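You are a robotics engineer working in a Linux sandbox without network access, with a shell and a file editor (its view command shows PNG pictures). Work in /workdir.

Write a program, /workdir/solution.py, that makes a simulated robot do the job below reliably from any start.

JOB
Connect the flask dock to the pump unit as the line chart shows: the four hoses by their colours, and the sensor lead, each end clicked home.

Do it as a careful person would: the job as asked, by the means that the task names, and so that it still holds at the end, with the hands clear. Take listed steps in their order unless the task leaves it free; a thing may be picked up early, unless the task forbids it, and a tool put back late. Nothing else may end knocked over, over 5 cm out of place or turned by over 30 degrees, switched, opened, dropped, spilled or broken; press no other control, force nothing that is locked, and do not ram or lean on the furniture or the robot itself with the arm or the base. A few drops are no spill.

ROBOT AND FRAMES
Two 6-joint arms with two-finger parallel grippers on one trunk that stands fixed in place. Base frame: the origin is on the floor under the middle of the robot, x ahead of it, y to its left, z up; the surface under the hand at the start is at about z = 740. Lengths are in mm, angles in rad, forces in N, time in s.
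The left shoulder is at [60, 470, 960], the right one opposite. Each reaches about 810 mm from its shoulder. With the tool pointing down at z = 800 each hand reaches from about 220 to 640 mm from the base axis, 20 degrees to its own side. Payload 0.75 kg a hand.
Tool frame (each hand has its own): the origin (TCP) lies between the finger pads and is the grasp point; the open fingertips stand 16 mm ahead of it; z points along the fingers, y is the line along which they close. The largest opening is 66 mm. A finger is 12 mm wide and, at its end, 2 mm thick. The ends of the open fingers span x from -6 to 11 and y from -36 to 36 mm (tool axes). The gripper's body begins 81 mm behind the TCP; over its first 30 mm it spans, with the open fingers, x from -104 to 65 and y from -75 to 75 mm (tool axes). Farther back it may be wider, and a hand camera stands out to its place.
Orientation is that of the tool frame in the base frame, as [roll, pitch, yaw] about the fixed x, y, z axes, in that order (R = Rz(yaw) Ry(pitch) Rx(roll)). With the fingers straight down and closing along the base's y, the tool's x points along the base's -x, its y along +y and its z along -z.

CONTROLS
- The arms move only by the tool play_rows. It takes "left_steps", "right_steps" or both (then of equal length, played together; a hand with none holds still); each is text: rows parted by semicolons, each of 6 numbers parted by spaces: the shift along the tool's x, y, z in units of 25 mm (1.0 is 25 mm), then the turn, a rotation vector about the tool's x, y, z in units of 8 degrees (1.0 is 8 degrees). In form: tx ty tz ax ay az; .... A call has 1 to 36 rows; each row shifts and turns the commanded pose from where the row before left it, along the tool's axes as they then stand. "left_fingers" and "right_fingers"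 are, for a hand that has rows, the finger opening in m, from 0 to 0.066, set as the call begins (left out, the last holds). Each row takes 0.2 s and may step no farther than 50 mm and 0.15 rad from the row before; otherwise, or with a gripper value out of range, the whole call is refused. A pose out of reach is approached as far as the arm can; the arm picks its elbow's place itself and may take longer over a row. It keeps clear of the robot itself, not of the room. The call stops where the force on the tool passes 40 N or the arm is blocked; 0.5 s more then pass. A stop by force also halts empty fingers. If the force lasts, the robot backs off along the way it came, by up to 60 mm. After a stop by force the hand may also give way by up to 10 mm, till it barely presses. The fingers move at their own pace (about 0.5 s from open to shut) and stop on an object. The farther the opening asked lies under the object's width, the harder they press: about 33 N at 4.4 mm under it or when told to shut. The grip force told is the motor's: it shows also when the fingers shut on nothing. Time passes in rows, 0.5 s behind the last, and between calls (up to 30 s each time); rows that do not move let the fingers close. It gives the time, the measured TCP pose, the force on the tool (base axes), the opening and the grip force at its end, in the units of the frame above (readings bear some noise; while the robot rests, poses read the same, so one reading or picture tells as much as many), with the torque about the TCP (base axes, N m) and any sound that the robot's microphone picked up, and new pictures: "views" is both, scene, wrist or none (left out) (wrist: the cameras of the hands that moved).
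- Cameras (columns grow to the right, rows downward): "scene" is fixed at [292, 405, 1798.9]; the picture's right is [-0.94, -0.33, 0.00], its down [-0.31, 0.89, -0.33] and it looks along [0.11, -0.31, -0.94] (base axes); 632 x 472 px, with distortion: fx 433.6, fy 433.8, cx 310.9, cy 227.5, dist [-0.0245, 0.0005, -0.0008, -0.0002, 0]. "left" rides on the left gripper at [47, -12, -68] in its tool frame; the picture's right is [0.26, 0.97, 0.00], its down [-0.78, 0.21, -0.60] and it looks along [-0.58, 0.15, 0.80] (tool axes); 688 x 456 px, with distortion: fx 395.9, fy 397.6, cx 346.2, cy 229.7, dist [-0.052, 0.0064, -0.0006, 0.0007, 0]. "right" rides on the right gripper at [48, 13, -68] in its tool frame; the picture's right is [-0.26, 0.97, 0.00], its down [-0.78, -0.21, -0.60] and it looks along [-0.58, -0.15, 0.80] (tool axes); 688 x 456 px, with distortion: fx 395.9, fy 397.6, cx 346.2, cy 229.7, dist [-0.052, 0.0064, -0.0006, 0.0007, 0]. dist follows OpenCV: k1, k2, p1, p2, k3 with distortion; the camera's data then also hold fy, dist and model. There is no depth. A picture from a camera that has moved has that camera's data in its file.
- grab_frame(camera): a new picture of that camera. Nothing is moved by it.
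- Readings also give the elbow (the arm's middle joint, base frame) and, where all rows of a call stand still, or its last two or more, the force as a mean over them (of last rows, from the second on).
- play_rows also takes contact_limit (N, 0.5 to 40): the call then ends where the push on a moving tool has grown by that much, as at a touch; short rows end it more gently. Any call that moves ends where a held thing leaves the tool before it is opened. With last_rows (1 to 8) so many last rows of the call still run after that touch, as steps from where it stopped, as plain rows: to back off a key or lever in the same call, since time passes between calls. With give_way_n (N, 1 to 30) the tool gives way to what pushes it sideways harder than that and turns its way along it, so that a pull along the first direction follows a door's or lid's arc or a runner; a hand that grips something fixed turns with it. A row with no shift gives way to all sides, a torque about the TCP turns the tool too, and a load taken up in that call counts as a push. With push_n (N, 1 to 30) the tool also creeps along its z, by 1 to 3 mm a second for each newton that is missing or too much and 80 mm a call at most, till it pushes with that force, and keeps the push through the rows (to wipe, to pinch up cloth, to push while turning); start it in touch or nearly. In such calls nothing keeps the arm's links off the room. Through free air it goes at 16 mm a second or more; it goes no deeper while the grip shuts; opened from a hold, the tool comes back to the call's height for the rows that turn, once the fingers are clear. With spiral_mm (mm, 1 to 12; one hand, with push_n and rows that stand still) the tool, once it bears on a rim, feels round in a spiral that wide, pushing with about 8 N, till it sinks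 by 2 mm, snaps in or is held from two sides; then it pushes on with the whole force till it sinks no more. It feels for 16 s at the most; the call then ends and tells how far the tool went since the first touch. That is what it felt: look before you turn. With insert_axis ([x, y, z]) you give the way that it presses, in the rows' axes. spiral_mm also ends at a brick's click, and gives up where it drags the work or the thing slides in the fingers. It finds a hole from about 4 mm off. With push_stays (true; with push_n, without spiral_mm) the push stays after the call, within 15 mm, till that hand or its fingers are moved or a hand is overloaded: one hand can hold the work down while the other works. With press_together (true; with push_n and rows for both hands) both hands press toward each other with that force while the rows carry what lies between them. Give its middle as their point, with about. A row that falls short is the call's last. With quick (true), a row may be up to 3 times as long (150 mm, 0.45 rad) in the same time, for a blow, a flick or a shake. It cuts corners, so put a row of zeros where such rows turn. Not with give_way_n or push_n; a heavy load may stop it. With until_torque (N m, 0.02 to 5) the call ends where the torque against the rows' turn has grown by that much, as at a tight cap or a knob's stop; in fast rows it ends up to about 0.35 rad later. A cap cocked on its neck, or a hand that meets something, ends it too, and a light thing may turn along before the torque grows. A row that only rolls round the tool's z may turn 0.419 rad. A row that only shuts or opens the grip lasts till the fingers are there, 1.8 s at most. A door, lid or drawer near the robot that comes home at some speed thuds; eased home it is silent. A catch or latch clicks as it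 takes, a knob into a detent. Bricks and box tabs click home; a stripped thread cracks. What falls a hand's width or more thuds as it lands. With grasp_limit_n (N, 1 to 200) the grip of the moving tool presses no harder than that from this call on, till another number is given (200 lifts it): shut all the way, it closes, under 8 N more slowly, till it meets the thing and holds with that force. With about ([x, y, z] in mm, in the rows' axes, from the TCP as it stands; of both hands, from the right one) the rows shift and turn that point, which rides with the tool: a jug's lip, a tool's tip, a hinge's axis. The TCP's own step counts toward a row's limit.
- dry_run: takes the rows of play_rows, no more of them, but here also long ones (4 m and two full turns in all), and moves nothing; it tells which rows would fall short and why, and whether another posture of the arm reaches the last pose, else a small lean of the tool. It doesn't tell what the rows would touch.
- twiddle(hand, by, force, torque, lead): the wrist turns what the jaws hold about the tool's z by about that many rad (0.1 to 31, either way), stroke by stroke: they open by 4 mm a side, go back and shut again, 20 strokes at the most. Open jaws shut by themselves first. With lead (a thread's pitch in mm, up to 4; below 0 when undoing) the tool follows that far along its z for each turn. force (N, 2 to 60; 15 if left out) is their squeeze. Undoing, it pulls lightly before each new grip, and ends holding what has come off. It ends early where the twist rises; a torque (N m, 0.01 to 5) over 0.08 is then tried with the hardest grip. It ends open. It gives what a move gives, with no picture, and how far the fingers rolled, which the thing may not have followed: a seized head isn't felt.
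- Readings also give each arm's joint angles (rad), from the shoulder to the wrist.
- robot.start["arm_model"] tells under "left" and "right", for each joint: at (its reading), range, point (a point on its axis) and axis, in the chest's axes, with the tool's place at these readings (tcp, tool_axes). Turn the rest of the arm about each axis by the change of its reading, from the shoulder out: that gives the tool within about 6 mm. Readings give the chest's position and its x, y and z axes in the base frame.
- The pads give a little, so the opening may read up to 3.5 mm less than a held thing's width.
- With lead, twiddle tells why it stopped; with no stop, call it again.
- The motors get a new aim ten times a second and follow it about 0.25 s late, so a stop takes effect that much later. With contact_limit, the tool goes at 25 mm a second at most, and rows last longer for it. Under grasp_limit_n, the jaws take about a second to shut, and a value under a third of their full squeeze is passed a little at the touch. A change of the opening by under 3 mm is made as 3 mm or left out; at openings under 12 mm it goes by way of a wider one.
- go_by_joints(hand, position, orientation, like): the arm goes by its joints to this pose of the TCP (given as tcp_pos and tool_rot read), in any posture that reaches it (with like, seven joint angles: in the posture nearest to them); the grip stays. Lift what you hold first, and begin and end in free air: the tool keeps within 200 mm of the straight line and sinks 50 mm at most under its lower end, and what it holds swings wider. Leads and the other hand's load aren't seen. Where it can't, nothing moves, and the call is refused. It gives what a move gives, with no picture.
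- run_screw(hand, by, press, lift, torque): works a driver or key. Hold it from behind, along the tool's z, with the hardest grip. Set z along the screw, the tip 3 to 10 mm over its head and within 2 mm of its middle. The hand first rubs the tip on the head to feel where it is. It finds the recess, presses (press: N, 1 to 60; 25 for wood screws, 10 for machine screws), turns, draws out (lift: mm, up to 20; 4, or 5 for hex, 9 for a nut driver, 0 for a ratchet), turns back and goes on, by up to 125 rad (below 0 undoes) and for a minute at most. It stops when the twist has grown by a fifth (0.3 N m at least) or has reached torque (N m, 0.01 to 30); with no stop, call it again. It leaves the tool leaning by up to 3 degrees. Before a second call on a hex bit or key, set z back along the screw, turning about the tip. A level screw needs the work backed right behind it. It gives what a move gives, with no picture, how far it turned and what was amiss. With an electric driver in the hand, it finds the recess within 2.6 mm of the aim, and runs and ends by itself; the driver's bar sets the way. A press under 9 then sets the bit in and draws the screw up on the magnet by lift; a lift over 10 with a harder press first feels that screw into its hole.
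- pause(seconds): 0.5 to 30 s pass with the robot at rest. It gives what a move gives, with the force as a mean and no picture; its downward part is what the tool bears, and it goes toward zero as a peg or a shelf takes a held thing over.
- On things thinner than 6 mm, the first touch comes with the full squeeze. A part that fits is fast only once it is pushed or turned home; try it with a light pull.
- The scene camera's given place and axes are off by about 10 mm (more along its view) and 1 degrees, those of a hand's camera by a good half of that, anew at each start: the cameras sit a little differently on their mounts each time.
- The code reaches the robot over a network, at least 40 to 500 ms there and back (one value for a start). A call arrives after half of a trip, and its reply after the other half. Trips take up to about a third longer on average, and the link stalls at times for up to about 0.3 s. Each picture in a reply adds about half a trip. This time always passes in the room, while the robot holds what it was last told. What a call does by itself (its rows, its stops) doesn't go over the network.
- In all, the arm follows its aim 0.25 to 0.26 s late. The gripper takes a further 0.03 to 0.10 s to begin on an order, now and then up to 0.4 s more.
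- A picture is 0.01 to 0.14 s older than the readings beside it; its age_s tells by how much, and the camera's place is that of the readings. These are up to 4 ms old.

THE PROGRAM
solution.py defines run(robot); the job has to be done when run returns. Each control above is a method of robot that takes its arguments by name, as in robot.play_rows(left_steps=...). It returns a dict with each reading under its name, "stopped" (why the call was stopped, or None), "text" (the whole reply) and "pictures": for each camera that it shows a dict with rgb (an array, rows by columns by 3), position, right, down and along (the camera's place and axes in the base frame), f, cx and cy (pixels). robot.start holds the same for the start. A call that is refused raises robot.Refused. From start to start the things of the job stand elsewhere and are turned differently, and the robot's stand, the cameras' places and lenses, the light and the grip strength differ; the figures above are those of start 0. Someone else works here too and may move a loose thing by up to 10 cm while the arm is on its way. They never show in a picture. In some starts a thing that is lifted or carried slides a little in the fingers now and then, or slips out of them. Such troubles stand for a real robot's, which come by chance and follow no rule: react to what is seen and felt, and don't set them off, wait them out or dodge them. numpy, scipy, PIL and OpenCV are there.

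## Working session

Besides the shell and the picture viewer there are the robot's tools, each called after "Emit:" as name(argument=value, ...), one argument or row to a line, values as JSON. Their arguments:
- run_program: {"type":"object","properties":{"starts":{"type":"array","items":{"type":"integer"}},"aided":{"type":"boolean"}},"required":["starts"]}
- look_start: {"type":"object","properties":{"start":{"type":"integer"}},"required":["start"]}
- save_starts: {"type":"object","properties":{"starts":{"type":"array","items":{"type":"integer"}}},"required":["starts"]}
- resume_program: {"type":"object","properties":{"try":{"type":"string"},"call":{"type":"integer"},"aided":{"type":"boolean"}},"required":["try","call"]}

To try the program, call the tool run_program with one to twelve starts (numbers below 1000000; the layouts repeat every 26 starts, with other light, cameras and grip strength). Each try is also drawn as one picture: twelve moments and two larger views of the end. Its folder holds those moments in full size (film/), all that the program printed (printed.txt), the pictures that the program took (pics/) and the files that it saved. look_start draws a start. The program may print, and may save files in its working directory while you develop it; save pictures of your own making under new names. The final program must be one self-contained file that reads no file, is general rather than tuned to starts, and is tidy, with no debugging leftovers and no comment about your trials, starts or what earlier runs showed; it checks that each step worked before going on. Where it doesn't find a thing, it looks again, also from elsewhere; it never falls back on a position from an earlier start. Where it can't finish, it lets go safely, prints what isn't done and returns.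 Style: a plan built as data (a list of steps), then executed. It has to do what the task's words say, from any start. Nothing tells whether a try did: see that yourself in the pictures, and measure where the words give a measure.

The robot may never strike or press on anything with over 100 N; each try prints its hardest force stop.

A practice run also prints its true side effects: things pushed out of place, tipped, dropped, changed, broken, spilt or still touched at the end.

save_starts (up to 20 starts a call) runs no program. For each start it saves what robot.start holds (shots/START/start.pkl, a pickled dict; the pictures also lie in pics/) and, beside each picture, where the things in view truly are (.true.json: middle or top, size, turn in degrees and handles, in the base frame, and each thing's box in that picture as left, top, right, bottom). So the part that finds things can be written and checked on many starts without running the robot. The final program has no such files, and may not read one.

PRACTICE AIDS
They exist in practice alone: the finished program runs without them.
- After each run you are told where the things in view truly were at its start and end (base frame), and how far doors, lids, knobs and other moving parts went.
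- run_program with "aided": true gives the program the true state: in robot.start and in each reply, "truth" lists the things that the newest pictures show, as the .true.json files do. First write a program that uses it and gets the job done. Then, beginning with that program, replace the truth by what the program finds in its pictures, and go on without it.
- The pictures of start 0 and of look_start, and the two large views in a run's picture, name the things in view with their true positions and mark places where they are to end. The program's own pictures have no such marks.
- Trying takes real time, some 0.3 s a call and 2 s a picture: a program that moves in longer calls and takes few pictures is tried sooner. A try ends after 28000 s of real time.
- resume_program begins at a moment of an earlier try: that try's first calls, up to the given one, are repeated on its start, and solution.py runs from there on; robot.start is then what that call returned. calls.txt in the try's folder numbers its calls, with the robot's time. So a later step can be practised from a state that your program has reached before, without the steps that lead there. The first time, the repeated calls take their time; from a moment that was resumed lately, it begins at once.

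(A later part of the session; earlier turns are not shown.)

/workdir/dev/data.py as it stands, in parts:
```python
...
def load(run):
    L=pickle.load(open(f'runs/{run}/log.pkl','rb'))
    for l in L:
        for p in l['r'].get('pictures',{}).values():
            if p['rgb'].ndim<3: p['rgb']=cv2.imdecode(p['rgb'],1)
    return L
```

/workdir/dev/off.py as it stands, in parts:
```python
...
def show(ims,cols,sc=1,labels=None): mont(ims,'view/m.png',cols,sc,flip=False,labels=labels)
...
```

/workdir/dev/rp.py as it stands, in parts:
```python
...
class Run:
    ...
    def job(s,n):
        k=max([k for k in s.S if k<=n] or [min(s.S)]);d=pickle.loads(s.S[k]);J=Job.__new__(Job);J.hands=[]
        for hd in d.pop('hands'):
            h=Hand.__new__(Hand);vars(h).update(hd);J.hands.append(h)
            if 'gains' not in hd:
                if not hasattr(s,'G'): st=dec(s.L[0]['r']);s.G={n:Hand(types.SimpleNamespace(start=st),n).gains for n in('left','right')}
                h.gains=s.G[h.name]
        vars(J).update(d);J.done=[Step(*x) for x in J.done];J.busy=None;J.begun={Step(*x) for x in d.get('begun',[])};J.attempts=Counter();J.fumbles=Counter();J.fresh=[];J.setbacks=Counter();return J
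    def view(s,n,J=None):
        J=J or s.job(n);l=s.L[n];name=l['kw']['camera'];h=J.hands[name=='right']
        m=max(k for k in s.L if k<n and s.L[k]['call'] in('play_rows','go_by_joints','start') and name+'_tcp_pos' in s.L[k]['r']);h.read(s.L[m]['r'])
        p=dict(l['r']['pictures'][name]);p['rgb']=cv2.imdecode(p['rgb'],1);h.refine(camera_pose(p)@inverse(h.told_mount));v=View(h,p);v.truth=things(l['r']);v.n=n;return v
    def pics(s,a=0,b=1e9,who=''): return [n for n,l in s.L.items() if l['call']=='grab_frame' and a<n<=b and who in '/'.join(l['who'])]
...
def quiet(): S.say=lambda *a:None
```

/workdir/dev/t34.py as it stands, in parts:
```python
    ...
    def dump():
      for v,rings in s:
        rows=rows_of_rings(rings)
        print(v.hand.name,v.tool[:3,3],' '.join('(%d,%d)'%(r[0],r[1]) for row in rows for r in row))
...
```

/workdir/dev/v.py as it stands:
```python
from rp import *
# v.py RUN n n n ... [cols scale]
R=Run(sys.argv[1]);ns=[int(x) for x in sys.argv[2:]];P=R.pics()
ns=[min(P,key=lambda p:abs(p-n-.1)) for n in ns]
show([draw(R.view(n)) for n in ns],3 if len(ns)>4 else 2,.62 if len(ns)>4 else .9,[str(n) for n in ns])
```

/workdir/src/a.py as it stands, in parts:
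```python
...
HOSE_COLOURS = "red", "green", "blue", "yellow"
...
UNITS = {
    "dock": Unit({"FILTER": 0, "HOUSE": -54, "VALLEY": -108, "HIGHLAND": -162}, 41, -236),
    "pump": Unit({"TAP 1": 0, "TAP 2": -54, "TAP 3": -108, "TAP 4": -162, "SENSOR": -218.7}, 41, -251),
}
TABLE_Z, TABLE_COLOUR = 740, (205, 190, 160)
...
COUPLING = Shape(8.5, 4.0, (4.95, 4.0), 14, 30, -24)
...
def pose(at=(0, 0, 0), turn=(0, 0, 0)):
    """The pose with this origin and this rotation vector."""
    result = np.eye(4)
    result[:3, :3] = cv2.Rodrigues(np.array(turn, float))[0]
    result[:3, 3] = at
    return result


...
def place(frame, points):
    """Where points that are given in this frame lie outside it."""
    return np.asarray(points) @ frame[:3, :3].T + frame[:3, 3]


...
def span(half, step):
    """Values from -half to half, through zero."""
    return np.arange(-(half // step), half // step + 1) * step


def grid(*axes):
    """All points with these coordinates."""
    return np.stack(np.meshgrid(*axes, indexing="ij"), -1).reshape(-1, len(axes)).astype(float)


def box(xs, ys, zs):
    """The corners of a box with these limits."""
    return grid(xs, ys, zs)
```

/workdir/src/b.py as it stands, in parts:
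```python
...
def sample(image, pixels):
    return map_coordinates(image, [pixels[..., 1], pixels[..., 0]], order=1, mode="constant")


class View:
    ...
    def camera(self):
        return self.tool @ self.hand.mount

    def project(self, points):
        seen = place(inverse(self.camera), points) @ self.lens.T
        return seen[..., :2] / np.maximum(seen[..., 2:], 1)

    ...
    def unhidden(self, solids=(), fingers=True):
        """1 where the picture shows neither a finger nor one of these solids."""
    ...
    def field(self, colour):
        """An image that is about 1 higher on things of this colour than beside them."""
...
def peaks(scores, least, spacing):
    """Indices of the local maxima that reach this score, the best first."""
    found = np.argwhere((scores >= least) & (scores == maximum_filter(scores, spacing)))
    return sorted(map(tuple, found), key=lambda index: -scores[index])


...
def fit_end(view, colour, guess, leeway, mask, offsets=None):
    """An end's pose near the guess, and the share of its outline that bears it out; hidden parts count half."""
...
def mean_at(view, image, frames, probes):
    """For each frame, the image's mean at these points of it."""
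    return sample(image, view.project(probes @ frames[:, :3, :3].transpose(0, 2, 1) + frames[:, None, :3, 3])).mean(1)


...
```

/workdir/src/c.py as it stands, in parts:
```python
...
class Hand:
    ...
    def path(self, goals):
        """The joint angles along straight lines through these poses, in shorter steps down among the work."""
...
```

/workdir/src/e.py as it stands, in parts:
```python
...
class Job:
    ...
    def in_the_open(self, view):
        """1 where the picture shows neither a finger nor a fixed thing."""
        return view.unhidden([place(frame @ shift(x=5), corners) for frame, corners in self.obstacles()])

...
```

View /workdir/view/m.png

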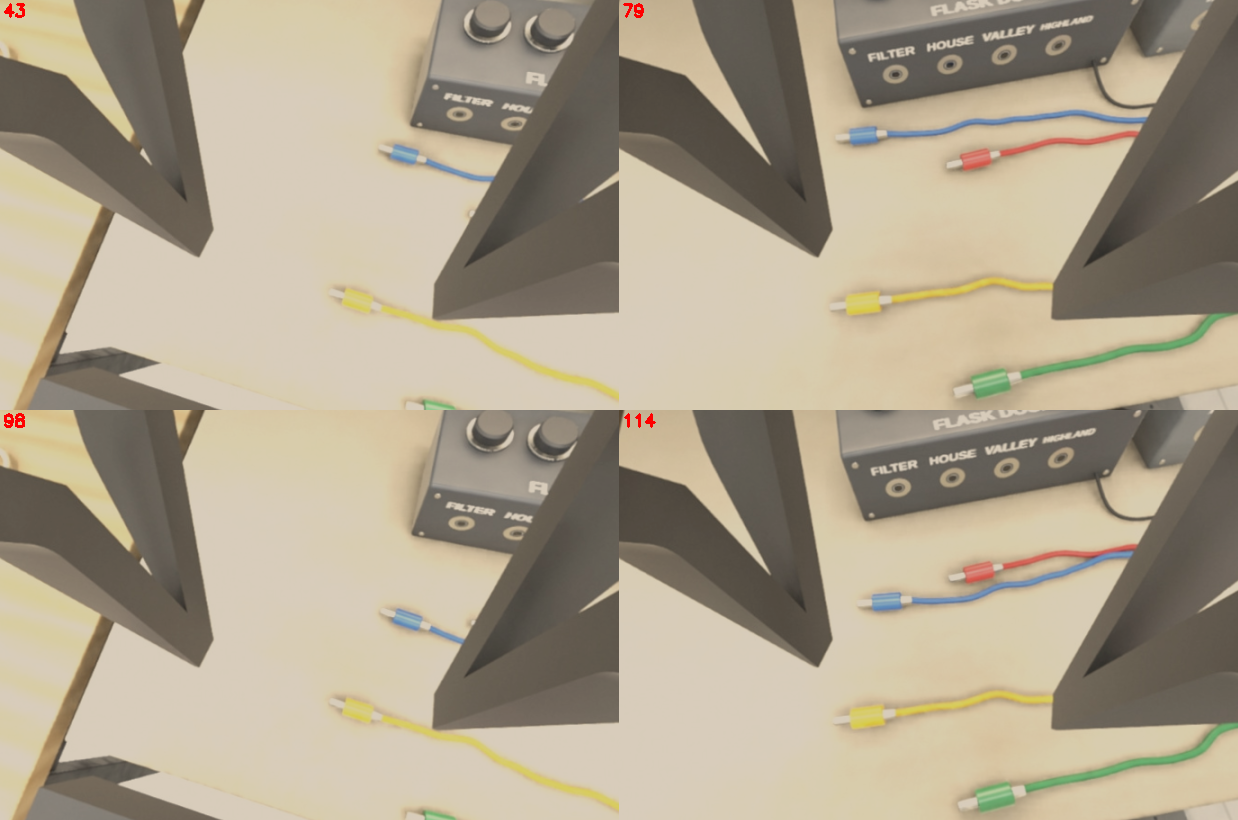

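```bash
cd /workdir && cat > dev/t1.py <<'E'
from rp import *
R=Run('039_start31337')
ims=[]
for n in (43,79,98,114):
    J=R.job(n);v=R.view(n,J);mask=J.in_the_open(v)
    print(n,v.hand.gains)
    colour='blue';shape=COUPLING;eye=v.camera[:3,3]
    shade=v.shade(colour)
    table = grid(np.arange(160, 680, 2), eye[1] + span(400, 2), [TABLE_Z + shape.radius]).reshape(260, 401, 3)
    plan = sample(shade * mask, v.project(table))
    blobs = cv2.GaussianBlur(plan, (0, 0), 2.5) - cv2.GaussianBlur(plan, (0, 0), 8)
    inner, outer = shape.radius - 2.5, shape.radius + 4.5
    probes = [(1.0, grid(span(10, 5), [-inner, 0, inner], [0])),
              (0.5, grid([-28, -31, -34], [0], [-1])),
              (-0.7, grid([-22, -17, -8, 0, 8, 17, 22], [-outer, outer], [0])),
              (-0.5, grid([23, 27, 31], [-3, 0, 3], [0]))]
    trials = np.array([pose((x, y, 0), (0, 0, turn))
                       for x, y, turn in grid(span(6, 2), span(6, 2), np.radians(np.arange(0, 360, 10)))])
    for index in peaks(blobs,0.2,13)[:3]:
        frames = pose(table[index]) @ trials
        merits = sum(weight * mean_at(v, shade, frames, points) for weight, points in probes)
        frame, support = fit_end(v, colour, frames[merits.argmax()], [5, 5, 4, 0.01, 3, 8], mask)
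        print('  ',table[index],'%.2f %.2f %.2f'%(blobs[index],merits.max(),support))
    c=v.project(np.array([469,351,748] if n<90 else [405,335,748])).astype(int)
    sl=np.s_[c[1]-30:c[1]+30,c[0]-40:c[0]+40]
    a=np.clip(v.rgb[sl][...,::-1],0,255).astype(np.uint8);b=(np.dstack([shade[sl]]*3)*255).astype(np.uint8)
    ims+=[cv2.resize(x,None,fx=4,fy=4,interpolation=cv2.INTER_NEAREST) for x in (a,b)]
    print(v.rgb[c[1]-10:c[1]+10,c[0]].round().astype(int).tolist())
show(ims,4)
E
python3 dev/t1.py
```

```text
43 [0.8 0.7 0.7]
   [462.  351.8 748.5] 0.23 0.84 0.88
[[145, 133, 117], [123, 122, 127], [98, 113, 142], [80, 111, 157], [71, 114, 164], [71, 121, 167], [80, 128, 167], [99, 141, 168], [112, 150, 169], [113, 151, 168], [118, 154, 167], [134, 166, 168], [135, 166, 169], [112, 148, 167], [93, 131, 165], [88, 129, 165], [87, 128, 167], [87, 119, 159], [99, 116, 149], [128, 131, 143]]
79 [0.8 0.7 0.7]
   [464.  351.  748.5] 0.38 1.02 0.95
   [426.   83.  748.5] 0.25 0.71 0.37
   [450.  161.  748.5] 0.22 0.65 0.31
[[109, 105, 102], [94, 102, 121], [76, 98, 133], [64, 98, 147], [65, 104, 158], [69, 110, 162], [76, 118, 166], [88, 129, 169], [99, 137, 169], [99, 136, 168], [101, 137, 166], [118, 148, 168], [129, 155, 169], [113, 145, 167], [92, 130, 165], [86, 125, 167], [99, 131, 169], [101, 127, 165], [101, 119, 149], [121, 125, 135]]
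98 [0.8 0.7 0.7]
   [398.  340.3 748.5] 0.22 0.79 0.82
[[108, 120, 144], [81, 112, 153], [72, 114, 163], [74, 121, 164], [87, 130, 169], [101, 142, 169], [111, 151, 168], [113, 152, 165], [120, 154, 166], [138, 168, 169], [148, 177, 169], [134, 161, 169], [102, 140, 161], [100, 137, 163], [119, 146, 169], [121, 143, 169], [101, 125, 159], [101, 117, 142], [138, 139, 145], [170, 157, 141]]
114 [0.8 0.7 0.7]
   [400.  339.7 748.5] 0.32 0.89 0.79
   [406.  127.7 748.5] 0.23 0.60 0.38
   [396.  297.7 748.5] 0.20 0.69 0.37
[[117, 117, 128], [86, 102, 138], [68, 100, 149], [67, 107, 161], [68, 112, 165], [78, 119, 168], [89, 130, 169], [99, 139, 169], [101, 139, 169], [106, 137, 169], [122, 151, 168], [138, 169, 168], [132, 161, 169], [109, 142, 167], [97, 134, 160], [111, 143, 168], [121, 150, 169], [115, 139, 168], [99, 121, 153], [121, 131, 147]]
```

View /workdir/view/m.png

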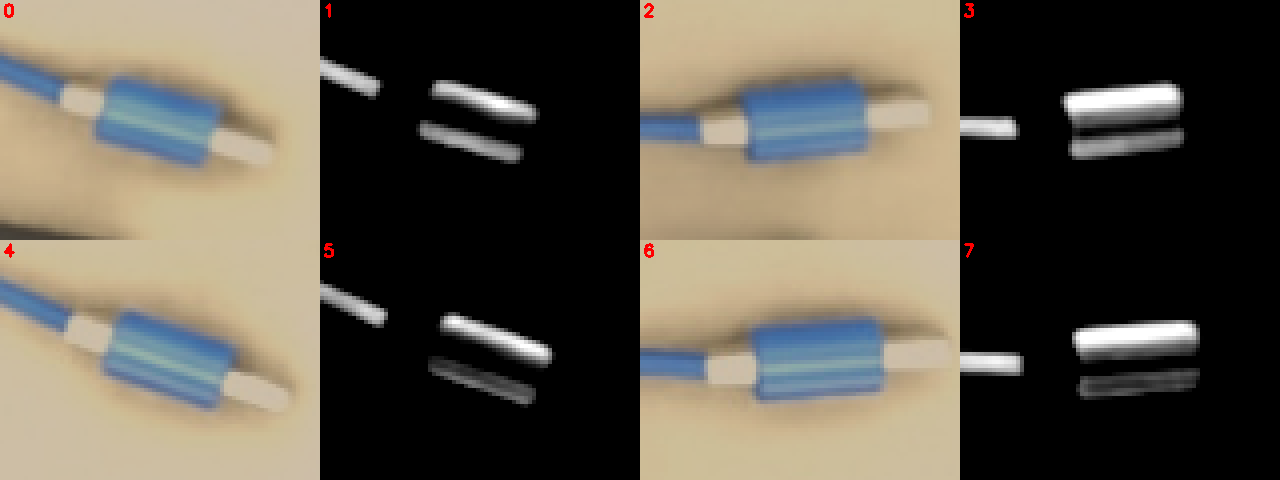

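```bash
cd /workdir && ls runs/*/log.pkl | cut -d/ -f2 | cut -d_ -f1 | uniq -c | tr '\n' ' '; echo; ls shots | wc -l; ls shots/100 shots/100/pics; nproc; free -g | head -2; df -h /workdir | tail -1; ls dev; python3 -c "
import json;d=json.load(open('shots/100/pics/000_left.true.json'));print(type(d));print(json.dumps(d)[:1500])"
```

```text
      1 004       2 005       8 006       1 007       1 008       1 009       1 010       1 011       1 012       1 013       1 014       1 015       1 016       1 017       8 018       6 019       1 021       1 024       1 029       2 030       1 031      12 032       1 033       1 034       1 035       3 036      12 037      12 038      12 039 
86
shots/100:
pics
start.pkl

shots/100/pics:
000_left.json
000_left.png
000_left.true.json
000_right.json
000_right.png
000_right.true.json
000_scene.json
000_scene.png
000_scene.true.json
2
               total        used        free      shared  buff/cache   available
Mem:               3           0           3           0           0           3
/dev/vda        252G  6.0G   76G   8% /
base.py
base2.py
cam.py
collect.py
cols.pkl
data.py
ed.py
exp1.py
exp2.py
exp3.py
exp4.py
exp5.py
fing.py
half.py
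kin.py
lag.py
lay.py
m018.pkl
mont.py
mounts.pkl
obs018.pkl
off.py
plot.py
rect.py
rect2.py
replay.py
resume.py
rp.py
sh.py
short.py
show.py
sysid.py
t1.py
t10.py
t11.py
t12.py
t13.py
t14.py
t15.py
t16.pkl
t16.py
t17.py
t18.py
t19.py
t2.py
t20.py
t21.py
t22.py
t23.py
t24.py
t25.py
t26.py
t27.py
t28.py
t29.py
t3.py
t30.py
t31.py
t32.py
t33.pkl
t33.py
t34.py
t35.py
t36.py
t37.py
t38.py
t39.py
t4.py
t40.py
t41.py
t42.pkl
t42.py
t43.py
t5.py
t6.py
t7.py
t8.py
t9.py
v.py
v2.py
wrap.py
zoom.py
<class 'dict'>
{"time_s": 0.0, "things": [{"name": "red hose", "centre": [333.0, 25.0, 743.0], "corners": [[308.0, -246.0, 748.0], [308.0, -246.0, 748.0], [358.0, 296.0, 748.0], [358.0, 296.0, 748.0]], "top_z": 748.0, "box": [163, -9, 434, 116]}, {"name": "hose coupling", "centre": [360.0, 321.0, 748.0], "size": [17.0, 17.0, 54.0], "yaw": -6.0, "tilt": 90, "foot_top_z": [740.0, 757.0], "box": [430, 109, 477, 137]}, {"name": "hose coupling", "centre": [306.0, -271.0, 748.0], "size": [17.0, 17.0, 54.0], "yaw": -8.0, "tilt": 90, "foot_top_z": [740.0, 757.0]}, {"name": "green hose", "centre": [253.0, 141.0, 743.0], "corners": [[258.0, 413.0, 748.0], [248.0, -131.0, 748.0], [248.0, -131.0, 748.0], [258.0, 413.0, 748.0]], "top_z": 748.0, "box": [409, -10, 585, 61]}, {"name": "hose coupling", "centre": [259.0, 438.0, 748.0], "size": [17.0, 17.0, 54.0], "yaw": -179.0, "tilt": 90, "foot_top_z": [740.0, 757.0], "box": [580, 54, 628, 83]}, {"name": "hose coupling", "centre": [248.0, -156.0, 748.0], "size": [17.0, 17.0, 54.0], "yaw": -13.0, "tilt": 90, "foot_top_z": [740.0, 757.0]}, {"name": "blue hose", "centre": [477.0, 56.0, 743.0], "corners": [[464.0, 328.0, 748.0], [490.0, -216.0, 748.0], [490.0, -216.0, 748.0], [464.0, 328.0, 748.0]], "top_z": 748.0, "box": [-8, 89, 418, 207]}, {"name": "hose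 coupling", "centre": [463.0, 353.0, 748.0], "size": [17.0, 17.0, 54.0], "yaw": -176.0, "tilt": 90, "foot_top_z": [740.0, 757.0], "box": [415, 200, 459, 219]}, {"name": "hose coupling", "centre": [491.0, -241
```

```bash
cd /workdir && cat > dev/px.py <<'E'
from rp import *
quiet()
runs=[os.path.basename(os.path.dirname(p)) for p in sorted(glob.glob('runs/03[2789]_*/log.pkl'))]
out={}
rng=np.random.default_rng(0)
for run in runs:
    R=Run(run);k=min(R.S);J=R.job(k)
    known={c:list(e) for c,e in J.ends.items()}
    rec=[]
    for n in R.pics(0,k)[:26]:
        v=R.view(n,J);mask=J.in_the_open(v);sm=cv2.GaussianBlur(v.rgb,(0,0),.8);fm=v.unhidden()
        def px(pts,m):
            p=v.project(pts);ok=sample(m,p)>.99
            return np.stack([sample(sm[...,i],p[ok]) for i in range(3)],1)
        for c,es in known.items():
            for e in es:
                if c=='black' or sample(mask,v.project(place(e,box((-25,25),(-15,15),(0,))))).min()<1: continue
                f,s=fit_end(v,c,e,[5,5,4,.01,3,8],mask,grid(span(15,1.5),span(15,1.5),[0]))
                if s>.5: rec.append((c,v.hand.name,n,px(place(f,grid(span(10,2),span(6,1),[0])),mask)))
        for name,fr in J.units.items():
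            U=UNITS[name]
            rec.append((name,v.hand.name,n,px(place(fr,grid([0],np.arange(U.right+15,U.left-15,6),[-32,-24,40])),fm)))
            rec.append((name+'top',v.hand.name,n,px(place(fr,grid([12,100],np.arange(U.right+15,U.left-15,6),[48])),fm)))
        pts=np.array([p for p in grid(np.arange(230,500,17),np.arange(-400,500,23),[740])])
        a=px(pts,mask*cv2.erode(np.float32(np.max([v.field(c) for c in HOSE_COLOURS],0)<.7),np.ones((21,21),np.uint8)))
        rec.append(('table',v.hand.name,n,a))
    out[run]=dict(rec=rec,gains={h.name:h.gains for h in J.hands})
    print(run,*[np.round(255*h.gains) for h in J.hands],flush=True)
pickle.dump(out,open('dev/px.pkl','wb'))
E
time python3 dev/px.py
```

```text
032_start113 [294. 278. 259.] [264. 246. 228.]
032_start120 [295. 291. 289.] [284. 282. 282.]
032_start122 [258. 255. 258.] [268. 266. 264.]
032_start123 [277. 275. 267.] [244. 243. 239.]
032_start124 [264. 263. 264.] [271. 262. 246.]
032_start125 [238. 233. 208.] [224. 228. 228.]
032_start126 [240. 245. 258.] [255. 261. 279.]
032_start127 [275. 258. 247.] [260. 258. 258.]
032_start128 [277. 277. 285.] [287. 288. 297.]
032_start129 [238. 241. 248.] [291. 288. 286.]
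032_start130 [251. 252. 252.] [266. 264. 264.]
032_start138 [241. 229. 222.] [270. 261. 241.]
037_start134 [275. 263. 254.] [257. 252. 247.]
037_start135 [263. 257. 256.] [219. 233. 245.]
037_start136 [304. 305. 303.] [269. 267. 267.]
037_start137 [242. 240. 236.] [260. 259. 252.]
037_start139 [267. 270. 291.] [257. 258. 258.]
037_start140 [270. 279. 281.] [302. 313. 320.]
037_start141 [286. 292. 297.] [288. 291. 296.]
037_start142 [237. 259. 283.] [278. 277. 289.]
037_start143 [289. 289. 285.] [269. 262. 251.]
037_start144 [290. 289. 292.] [272. 281. 287.]
037_start145 [243. 233. 227.] [250. 263. 272.]
037_start151 [244. 239. 239.] [278. 282. 283.]
038_start146 [226. 225. 220.] [272. 283. 284.]
038_start148 [274. 268. 277.] [275. 273. 275.]
038_start149 [275. 274. 286.] [259. 254. 262.]
038_start150 [247. 247. 240.] [249. 255. 250.]
038_start152 [245. 254. 253.] [247. 258. 260.]
038_start153 [235. 233. 230.] [266. 263. 264.]
038_start154 [251. 243. 237.] [275. 269. 264.]
038_start155 [272. 290. 302.] [273. 290. 300.]
038_start156 [259. 240. 221.] [286. 284. 279.]
038_start157 [279. 281. 280.] [276. 306. 317.]
038_start158 [251. 239. 223.] [299. 302. 298.]
038_start160 [283. 272. 279.] [275. 286. 306.]
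039_start155563 [248. 255. 254.] [237. 236. 236.]
039_start173 [252. 253. 255.] [302. 288. 280.]
039_start266677 [257. 263. 273.] [303. 303. 313.]
039_start31337 [205. 190. 169.] [244. 245. 237.]
039_start377783 [255. 255. 253.] [254. 254. 255.]
039_start488899 [252. 247. 237.] [249. 248. 242.]
039_start500011 [255. 255. 258.] [247. 250. 255.]
039_start611113 [222. 215. 207.] [262. 259. 253.]
039_start722230 [268. 275. 279.] [310. 336. 352.]
039_start833351 [237. 234. 239.] [236. 233. 234.]
039_start944459 [268. 255. 231.] [277. 260. 233.]
039_start999983 [277. 281. 281.] [334. 353. 360.]
real	1m55.505s
user	1m49.949s
sys	0m7.953s
```

```bash
cd /workdir && cat > dev/t2.py <<'E'
import pickle,numpy as np,cv2
D=pickle.load(open('dev/px.pkl','rb'))
col=dict(red=(0,0,255),green=(0,170,0),blue=(255,0,0),yellow=(0,200,220),table=(120,150,180),dock=(40,40,40),docktop=(90,90,90),pump=(200,0,200),pumptop=(255,150,255))
def panel(sel):
    im=np.full((700,700,3),255,np.uint8)
    X=lambda u:(350+u*250);Y=lambda v:(350-v*250)
    for t in np.arange(-1.4,1.5,.2):
        cv2.line(im,(int(X(t)),0),(int(X(t)),700),(220,220,220));cv2.line(im,(0,int(Y(t))),(700,int(Y(t))),(220,220,220))
        cv2.putText(im,'%.1f'%t,(int(X(t))-10,695),0,.35,(0,0,0));cv2.putText(im,'%.1f'%t,(0,int(Y(t))),0,.35,(0,0,0))
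    for c in ['table','red','green','blue','yellow','dock','docktop','pumptop','pump']:
        P=[p for run,d in D.items() for k,h,n,p in d['rec'] if k==c and sel(run,h)]
        if not P: continue
        P=np.vstack(P);P=P[::max(1,len(P)//15000)]
        L=np.log(P+12);u=L[:,2]-L[:,0];v=L[:,1]-L[:,0]
        im[np.clip(Y(v).astype(int),0,699),np.clip(X(u).astype(int),0,699)]=col[c]
    return im
cv2.imwrite('view/m.png',np.hstack([panel(lambda r,h:not(r=='039_start31337' and h=='left')),panel(lambda r,h:r=='039_start31337' and h=='left')]))
E
python3 dev/t2.py
```

```text
(no output)
```

View /workdir/view/m.png

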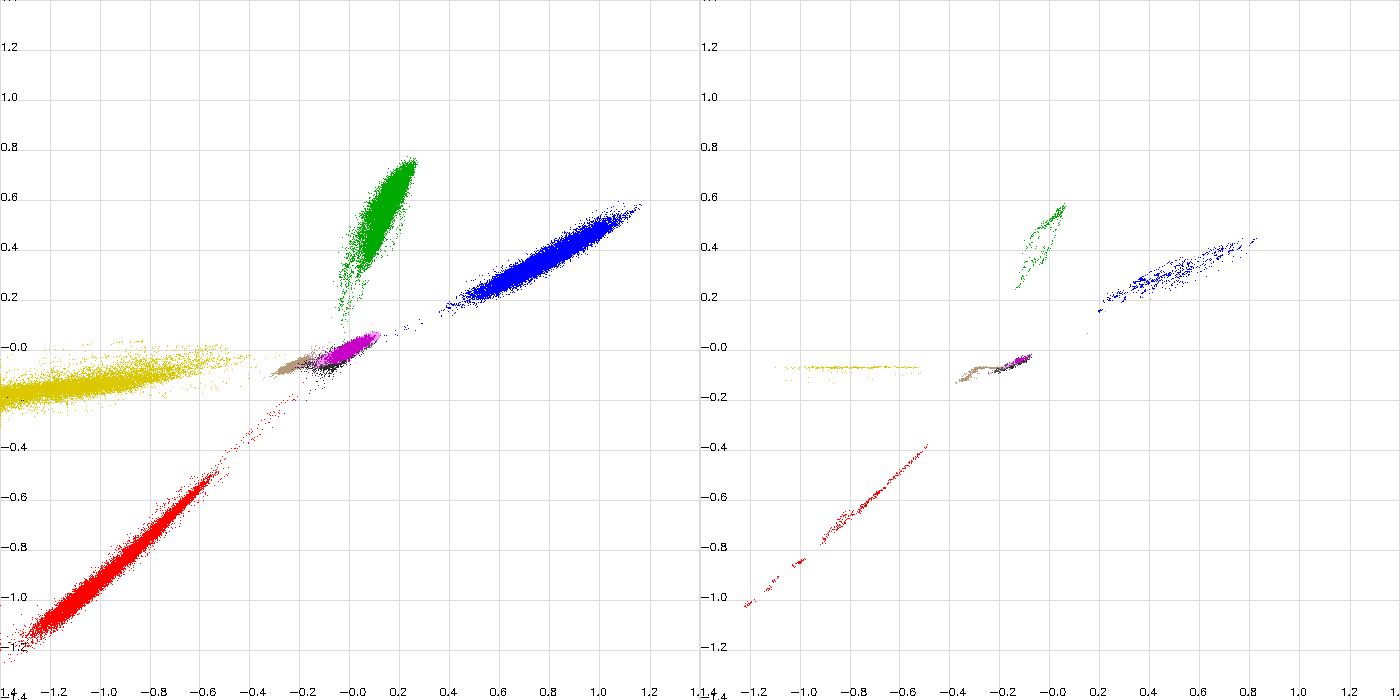

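```bash
cd /workdir && ./st 039_start377783; echo; ./st 039_start999983; echo; ./st 039_start173
```

```text
blue TAP3 @52 r roll 21 lean 0 [ 476 -108 747] -88 NOROLL lay at [ 398 -183 748] -75 roll 0
blue TAP3 @71 r roll 0 lean 24 [ 393 -189 750] -78 S p12 S p18 S p23 p27 p30
blue TAP3 @139 I0.54 r roll 0 lean 24 [493 -65 755] -3 TROUBLE the end does not lie where it was seen
blue TAP3 @166 I0.50 r roll 0 lean 24 [494 -65 755] -3 TROUBLE the end does not lie where it was seen
red HOUSE @212 l roll 0 lean 24 [320 311 748] 85 p12 p18 ! p23 p16
blue TAP3 @246 I0.53 TROUBLE the right hand stopped in row 9 (right hand): the force on the tool
blue TAP3 @283 I0.29 r roll 0 lean 24 [481 -45 746] 6 TROUBLE the end does not lie where it was seen
blue TAP3 @328 I0.26 r roll 0 lean 24 [480 -45 748] 6 TROUBLE the end does not lie where it was seen
blue TAP3 @373 I0.31
red TAP1 @408 l roll 0 lean 24 [ 272 -139 751] -86 TROUBLE the left hand stopped in row 4 (left hand): the held thing left the
red TAP1 @427 l roll 0 lean 24 [ 273 -141 751] -85 p12 p18 ! p23 p16
blue TAP3 @464 I0.00 r roll 0 lean 24 [ 419 -120 751] -58 S p12 p18 ! p23 p16
blue FILTER @504 l roll 0 lean 24 [396 435 748 ] 83 NOROLL lay at [358 435 748] 75 roll 0 TROUBLE the left hand stopped in row 8 (left hand): the held thing left the
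blue FILTER @529 l roll 0 lean 24 [378 442 747] 86 p12 p18 ! p23 p16
black SENSOR @558 r roll 28 lean -168 [ 488 -115 749] -112 NOROLL lay at [ 399 -214 747 ] -75 roll 0
yellow TAP4 @579 r roll 0 lean 24 [ 389 -135 750] -72 p12 p18 ! p23 p16
yellow VALLEY @616 l roll -14 lean 24 [428 398 749] 72 S p12 p18 ! p23 p16
green TAP2 @650 r roll -7 lean 24 [252 -60 750] -83 S p12 p18 ! p23 p16
green HIGHLAND @685 l roll 0 lean 24 [256 464 745] 88 p12 p18 ! p23 p16
black SENSOR @714 r roll 7 lean -156 [ 478 -180 753] -141 NOROLL lay at [ 399 -205 747 ] -75 roll 0
black SENSOR @735 r roll 0 lean -156 [ 400 -196 748] -118 NOROLL lay at [ 363 -209 747 ] -60 roll 0
black SENSOR @756 r roll -14 lean 24 [ 364 -203 751] -111 NOROLL lay at [ 399 -205 747 ] -75 roll 0
black SENSOR @778 r roll 0 lean 24 [ 398 -201 750] -99 S p12 ! p18 p16 I0.96 I1.00 I0.97 I0.94 I0.94 I0.96 I0.90 I0.97 I0.92

blue FILTER @55 l roll 0 lean -156 [512 375 748] 75 NOROLL lay at [406 390 748] 75 roll 0
red TAP1 @75 r roll 28 lean 168 [ 495 -212 746] -84 NOROLL lay at [ 406 -245 748] -75 roll 0
red TAP1 @99 r roll 0 lean 24 [ 404 -254 750] -90 p12 p18 ! p23 p16
blue FILTER @132 l roll 0 lean 24 [412 377 748] 98 p12 p18 ! p23 p16
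black SENSOR @166 l roll 42 lean 0 [505 46 748] -99 NOROLL lay at [ 308 -158 747 ] 0 roll -42
black SENSOR @188 r roll 7 lean 24 [ 300 -144 743] -49 TROUBLE the right hand fell short
black SENSOR @200 r roll 0 lean 24 [ 301 -146 743] -33 TROUBLE the right hand fell short
black SENSOR @212
blue TAP3 @273 r roll 0 lean 24 [ 405 -197 746] -81 p12 ! p18 p16
black SENSOR @300 r roll 0 lean 24 [329 -73 747 ] -8 lay at [ 308 -254 747 ] -30 roll 0
red HOUSE @320 l roll 0 lean 24 [399 334 748] 77 p12 p18 ! p23 p16
yellow TAP4 @353 r roll -21 lean 24 [ 229 -198 747] -112 NOROLL lay at [ 297 -263 748] -60 roll 0
yellow TAP4 @375 r roll 0 lean 24 [ 294 -268 746] -75 p12 p18 ! p23 p16
yellow VALLEY @408 l roll 0 lean 24 [373 303 748 ] 70 p12 p18 ! p23 p16
green HIGHLAND @441 l roll 7 lean 24 [272 269 747] 94 p12 p18 ! p23 p16
green TAP2 @471 r roll 0 lean 24 [ 366 -338 745] -75 S p12 p18 ! p23 p16
black SENSOR @507 l roll -14 lean 32 [ 211 -115 747] -118 NOROLL lay at [ 296 -177 747 ] -60 roll -14
black SENSOR @528 r roll 0 lean 24 [ 291 -184 745] -55 S p12 ! p18 p16 I0.93 I1.00 I1.00 I0.93 I0.94 I1.00 I1.00 I1.00 I1.00

red TAP1 @52 r roll 21 lean 24 [485 -93 747] -66 p12 p18 ! p23 p16
blue FILTER @83 l roll 0 lean 24 [378 319 748] 85 p12 p18 ! p23 p16
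blue TAP3 @122 r roll 0 lean 24 [ 338 -138 746] -84 TROUBLE the end is not to be made out in the fingers
blue TAP3 @143 r roll 0 lean 24 [ 335 -136 747 ] -86 p12 p18 ! p23 p16
red HOUSE @174 l roll 0 lean 24 [454 527 747] 66 p12 p18 ! p23 p16
green TAP2 @210 r roll 0 lean 24 [ 316 -101 746] -79 S S p12 S S S p18 S p12 S S p18 S S lay at [374 -55 748] 0 roll 0 TROUBLE the end did not find the hole
green TAP2 @264 I0.00 r roll 0 lean 24 [392 -87 746] -46 p12 ! p18 p16
green HIGHLAND @298 l roll 0 lean 24 [286 458 746] 84 p12 p18 ! p23 p16
yellow VALLEY @328 l roll 21 lean 24 [222 338 748] 91 NOROLL lay at [293 324 748] 60 roll 0
yellow VALLEY @349 l roll 0 lean 24 [290 325 748] 66 p12 p18 ! p23 p16
yellow TAP4 @381 r roll -7 lean 24 [ 264 -219 747] -85 S p12 S p18 S p23 p27 p30
yellow TAP4 @420 I1.00 [ 486 -123 785] -0 p12 p18 ! p23 p16
black SENSOR @442 r roll 0 lean 24 [ 409 -233 745] -92 p12 ! p18 p16 I0.91 I1.00 I0.98 I0.87 I0.98 I0.98 I1.00 I0.94 I0.99
```

```bash
cd /workdir && ./sc 039_start377783 71 | cut -c1-140; echo; ./sc 039_start173 210 'miss|socket|grip|entered|searched|pushed'; python3 dev/v.py 039_start377783 88 90 110 141 147 249
```

```text
 checkpoint 71
 grasp right roll 0 at [ 1.2 0. 12.5] lean 24.0 yaw 0.0 corner 6.6 -4.5
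73 sight/press r t143 [448.5 -70.8 807.5] F [-5 -5 1] op 66.0 
75 sight/press r t145 [406.8 -69.8 864.9] F [ 4 6 -3] op 66.0 
 socket [504.8 -61.5 787.2] [-0. -1.2 -0.5] hits 238/238
76 pick/press r t152 [ 389.7 -154.3 818. ] F [1 2 2] op 25.0 
 hover [ 393.1 -189.3 750.8] -78 pitch -3 support 0.98 TRUE [400, -191, 749] tilt 86
78 settle/press r t155 [ 398.1 -193.4 779.5] F [ 4 5 -3] op 25.0 
 hover [ 394.1 -187.5 751.3] -78 pitch -3 support 0.96 TRUE [400, -191, 749] tilt 86
80 settle/press r t158 [ 400.6 -189.6 772.2] F [-2 -2 2] op 25.0 
81 settle/press r t160 [ 399.1 -191.9 770.7] F [-5 -4 1] op 25.0 
82 reach_down/press r t162 [ 399. -190.6 761.6] F [-4 -3 2] op 25.0 
83 reach_down/press r t164 [ 398.6 -191. 758.6] F [-1 -1 2] op 25.0 
84 reach_down/press r t166 [ 398.4 -190.9 758.5] F [-4 -4 4] op 25.0 
85 pick/set_fingers r t168 [ 398.3 -190.8 758.5] F [-5 -6 4] op 15.1 
86 press r t170 [ 397.5 -193.6 785.5] F [ 2 2 -3] op 15.1 
 grip at [ 1.2 0. 11.4] lean 24.1 yaw -0.1 corner 7.1 -5.5 support 0.78
 insertion roll 0
88 plug_in/press r t176 [460.7 -70.4 795.4] F [-5 -4 1] op 15.1 
 grip at [ 1.1 0. 11.5] lean 23.5 yaw -0.5 corner 6.9 -5.5 support 0.86
 socket [504.8 -61. 787.2] [-0. -1.2 -0.5] hits 82/91
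 miss [-18.1 -0.9 3.2] [-1. -0.4] TRUE [464, -66, 788] tilt 91
90 settle/press r t178 [475.4 -69.2 795.5] F [-5 -6 0] op 15.1 
91 settle/press r t181 [477.3 -68.2 794.5] F [-4 -7 2] op 15.1 
92 settle/press r t183 [477.2 -68.1 793.9] F [ 6 8 -3] op 15.1 
93 settle/press r t185 [477. -70. 793.7] F [ 4 5 -3] op 15.1 
 grip at [ 1.1 0. 11.5] lean 23.6 yaw -0.6 corner 6.9 -5.5 support 0.85
 socket [504.8 -60.5 787.4] [-0. -1.2 -0.5] hits 94/112
 miss [-2.8 -1.2 0.3] [-0.1 -0.1] TRUE [480, -66, 786] tilt 90
95 settle/press r t188 [474.8 -68. 792.9] F [ 7 7 -3] op 15.1 
96 settle/press r t190 [475.8 -69. 793.9] F [-5 -5 1] op 15.1 
 grip at [ 1.1 0. 11.5] lean 23.6 yaw -0.5 corner 6.9 -5.5 support 0.86
 socket [504.8 -60.4 787.4] [-0. -1.2 -0.5] hits 95/115
 miss [-3.7 -0.3 0.6] [-0. -0.] TRUE [479, -65, 786] tilt 90
98 insert/press r t193 [480.1 -66.4 793.6] F [-11 -6 2] op 15.1 
 entered [0.3 2.5 0.1] [0.2 0.3 0.1] TRUE [483, -62, 786] tilt 90
99 search/press r t197 [480. -68.4 794.7] F [-2 1 -3] op 15.1 
 searched [0.4 0.4 1.4] [-0.5 0. 0.3] TRUE [483, -64, 787] tilt 90
100 push/press r t199 [480.3 -68.1 794.8] F [-22 -7 2] op 15.1 
 pushed 12 [0.6 0.5 1.2] [-0.3 0.4 -0.1] TRUE [483, -64, 787] tilt 90
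101 search/press r t203 [480.1 -68.3 795.2] F [-4 2 -2] op 15.1 
 searched [0.4 0.5 1.7] [-0.2 0.3 0.1] TRUE [483, -64, 788] tilt 90
102 push/press r t205 [480.8 -68.2 794. ] F [-15 6 -2] op 15.1 
 pushed 18 [1.1 0.4 0.5] [-0.2 0.3 -0.3] TRUE [483, -65, 787] tilt 93
103 search/press r t209 [480.8 -67.9 793. ] F [-2 5 -3] op 15.1 
 searched [ 1.1 0.8 -0.5] [-0.2 0.3 -0.2] TRUE [483, -64, 786] tilt 94
104 push/press r t211 [484.1 -69.4 788.9] F [-13 11 -5] op 15.1 
 pushed 23 [ 4.4 -0.3 -4.6] [-0.1 0.1 0.4] TRUE [484, -66, 782] tilt 103
105 push/press r t213 [489.9 -69.5 784.8] F [-14 11 -6] op 15.4 
 pushed 27 [10.2 -0.3 -8.4] [-0.3 -0.5 0.4] TRUE [488, -66, 777] tilt 109
106 push/press r t216 [493. -69.1 785.8] F [-24 3 -3] op 15.1 
 pushed 30 [13.3 0.3 -7.7] [-0.7 -0.1 0.8] TRUE [488, -66, 777] tilt 109
107 insert/press r t218 [492.6 -69.3 786. ] F [ 6 8 -4] op 15.1 
 relaxed [12.8 -0.2 -7.5] [ 0.2 -0.1 -0. ] TRUE [488, -66, 777] tilt 109
108 insert/set_fingers r t220 [492.8 -69.5 786.2] F [0 1 0] op 25.2 
109 insert/press r t223 [437.3 -67.5 882.9] F [ 5 7 -1] op 25.2 
110 travel/press r t227 [ 301.1 -403.9 1046.2] F [ 0 -1 -4] op 66.0 
111 travel/press l t229 [ 313.2 389.1 1039. ] F [2 1 3] op 66.0 
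113 travel/press l t232 [ 310. 554.8 1036.6] F [-4 -2 -3] op 66.0 
115 travel/press l t237 [ 311.4 224.5 1036.2] F [-5 4 -2] op 66.0 
117 travel/press l t240 [ 308.7 60.5 1035.4] F [-5 7 -5] op 66.0 
119 travel/press l t245 [ 312.2 396.5 1047.9] F [ 6 -2 1] op 66.0 
120 travel/press r t248 [ 310.6 -75.7 1037. ] F [-6 -8 -4] op 66.0 
122 travel/press r t252 [ 307.9 -231.3 1037. ] F [5 4 2] op 66.0 
124 travel/press r t255 [ 305.7 -394.2 1038.1] F [6 2 1] op 66.0 
126 travel/press r t258 [ 304.1 -403.7 1049.2] F [ 1 0 -3] op 66.0 
127 travel/press l t260 [290.7 296.8 978.6] F [1 0 3] op 66.0 
129 travel/press l t264 [291.2 626.1 977. ] F [-4 -2 -2] op 66.0 
131 travel/press l t270 [290.3 22.6 976. ] F [-5 8 -2] op 66.0 
133 travel/press l t275 [ 310.4 397.9 1046. ] F [ 4 -2 1] op 66.0 
134 travel/press r t279 [288.6 -32.2 978.4] F [-4 -8 -2] op 66.0 
136 travel/press r t283 [ 285. -302. 976.1] F [4 3 0] op 66.0 
138 travel/press r t287 [ 280.8 -523.7 979.2] F [5 0 1] op 66.0 
STEP blue pump TAP 3

 socket [504.6 -13.3 785. ] [ 0. -1. -0.] hits 188/191
 grip at [ 1.3 -0.1 13.5] lean 23.8 yaw -0.5 corner 6.3 -3.6 support 0.73
 grip at [ 1.3 -0.1 13.4] lean 23.5 yaw -0.9 corner 6.3 -3.7 support 0.77
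 socket [504.6 -13. 785.3] [ 0. -1. -0.] hits 74/75
 miss [-21.4 -0.4 3.6] [-0.1 -0.4] TRUE [461, -9, 789] tilt 89
 grip at [ 1.2 -0.2 13.6] lean 23.4 yaw -0.6 corner 6.2 -3.5 support 0.75
 socket [504.6 -12.6 785.9] [ 0. -1. -0.] hits 88/116
 miss [-3.3 -0.1 -0.6] [-0.1 0.4] TRUE [478, -9, 786] tilt 89
 entered [0.9 3.5 0.2] [ 0.2 0.1 -0. ] TRUE [483, -6, 787] tilt 89
 searched [1.2 2.2 0.9] [ 0.1 -0.3 0.1] TRUE [483, -7, 787] tilt 90
 searched [1.2 1.9 0.2] [0.1 0. 0.2] TRUE [483, -7, 787] tilt 90
 pushed 12 [ 1.4 1.6 -0.2] [ 0. 0.2 -0.1] TRUE [483, -7, 787] tilt 90
 searched [ 1.3 2.5 -1. ] [ 0.1 -0. -0. ] TRUE [483, -6, 785] tilt 90
 searched [ 1.4 2.7 -0.2] [ 0.4 -0.1 0.2] TRUE [483, -6, 786] tilt 90
 searched [1.4 1.5 0.3] [ 0.3 -0.2 0.1] TRUE [483, -8, 787] tilt 90
 pushed 18 [2.3 0.6 0.1] [-0.2 0.3 -0.4] TRUE [483, -7, 787] tilt 90
 grip at [ 1.9 -0.1 13.1] lean 21.9 yaw 0.3 corner 6.9 -3.9 support 0.84
 socket [504.6 -12.9 785.5] [ 0. -1. -0.] hits 79/80
 miss [-21.3 1.8 0.6] [-1.6 0.9] TRUE [461, -8, 785] tilt 91
 grip at [ 1.8 -0.2 13.5] lean 21.6 yaw 0.5 corner 6.6 -3.6 support 0.80
 socket [504.6 -12.7 785.6] [ 0. -1. -0.] hits 78/90
 miss [-4.5 0.1 -0.5] [-0.5 0.2] TRUE [477, -9, 786] tilt 89
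 entered [1. 3.4 0.7] [6.1 0.1 0.2] TRUE [483, -6, 788] tilt 89
 searched [1.2 1.5 0.2] [5.9 0.1 0.1] TRUE [483, -8, 787] tilt 89
 pushed 12 [ 1.4 1.3 -0.1] [ 6. 0.6 -0.2] TRUE [483, -8, 788] tilt 88
 searched [1.5 2.6 0.4] [ 6.2 -0. 0.3] TRUE [483, -7, 787] tilt 90
 searched [1.4 1.2 0.5] [6.1 0. 0.1] TRUE [483, -8, 787] tilt 90
 pushed 18 [2.6 0.4 0.3] [ 5.8 0.4 -0.1] TRUE [483, -8, 788] tilt 90
 searched [2.2 3.5 0.8] [6.1 0.2 0.2] TRUE [483, -6, 788] tilt 90
 searched [2.3 2.3 2.2] [ 6.2 -0.1 -0. ] TRUE [483, -7, 789] tilt 90
```

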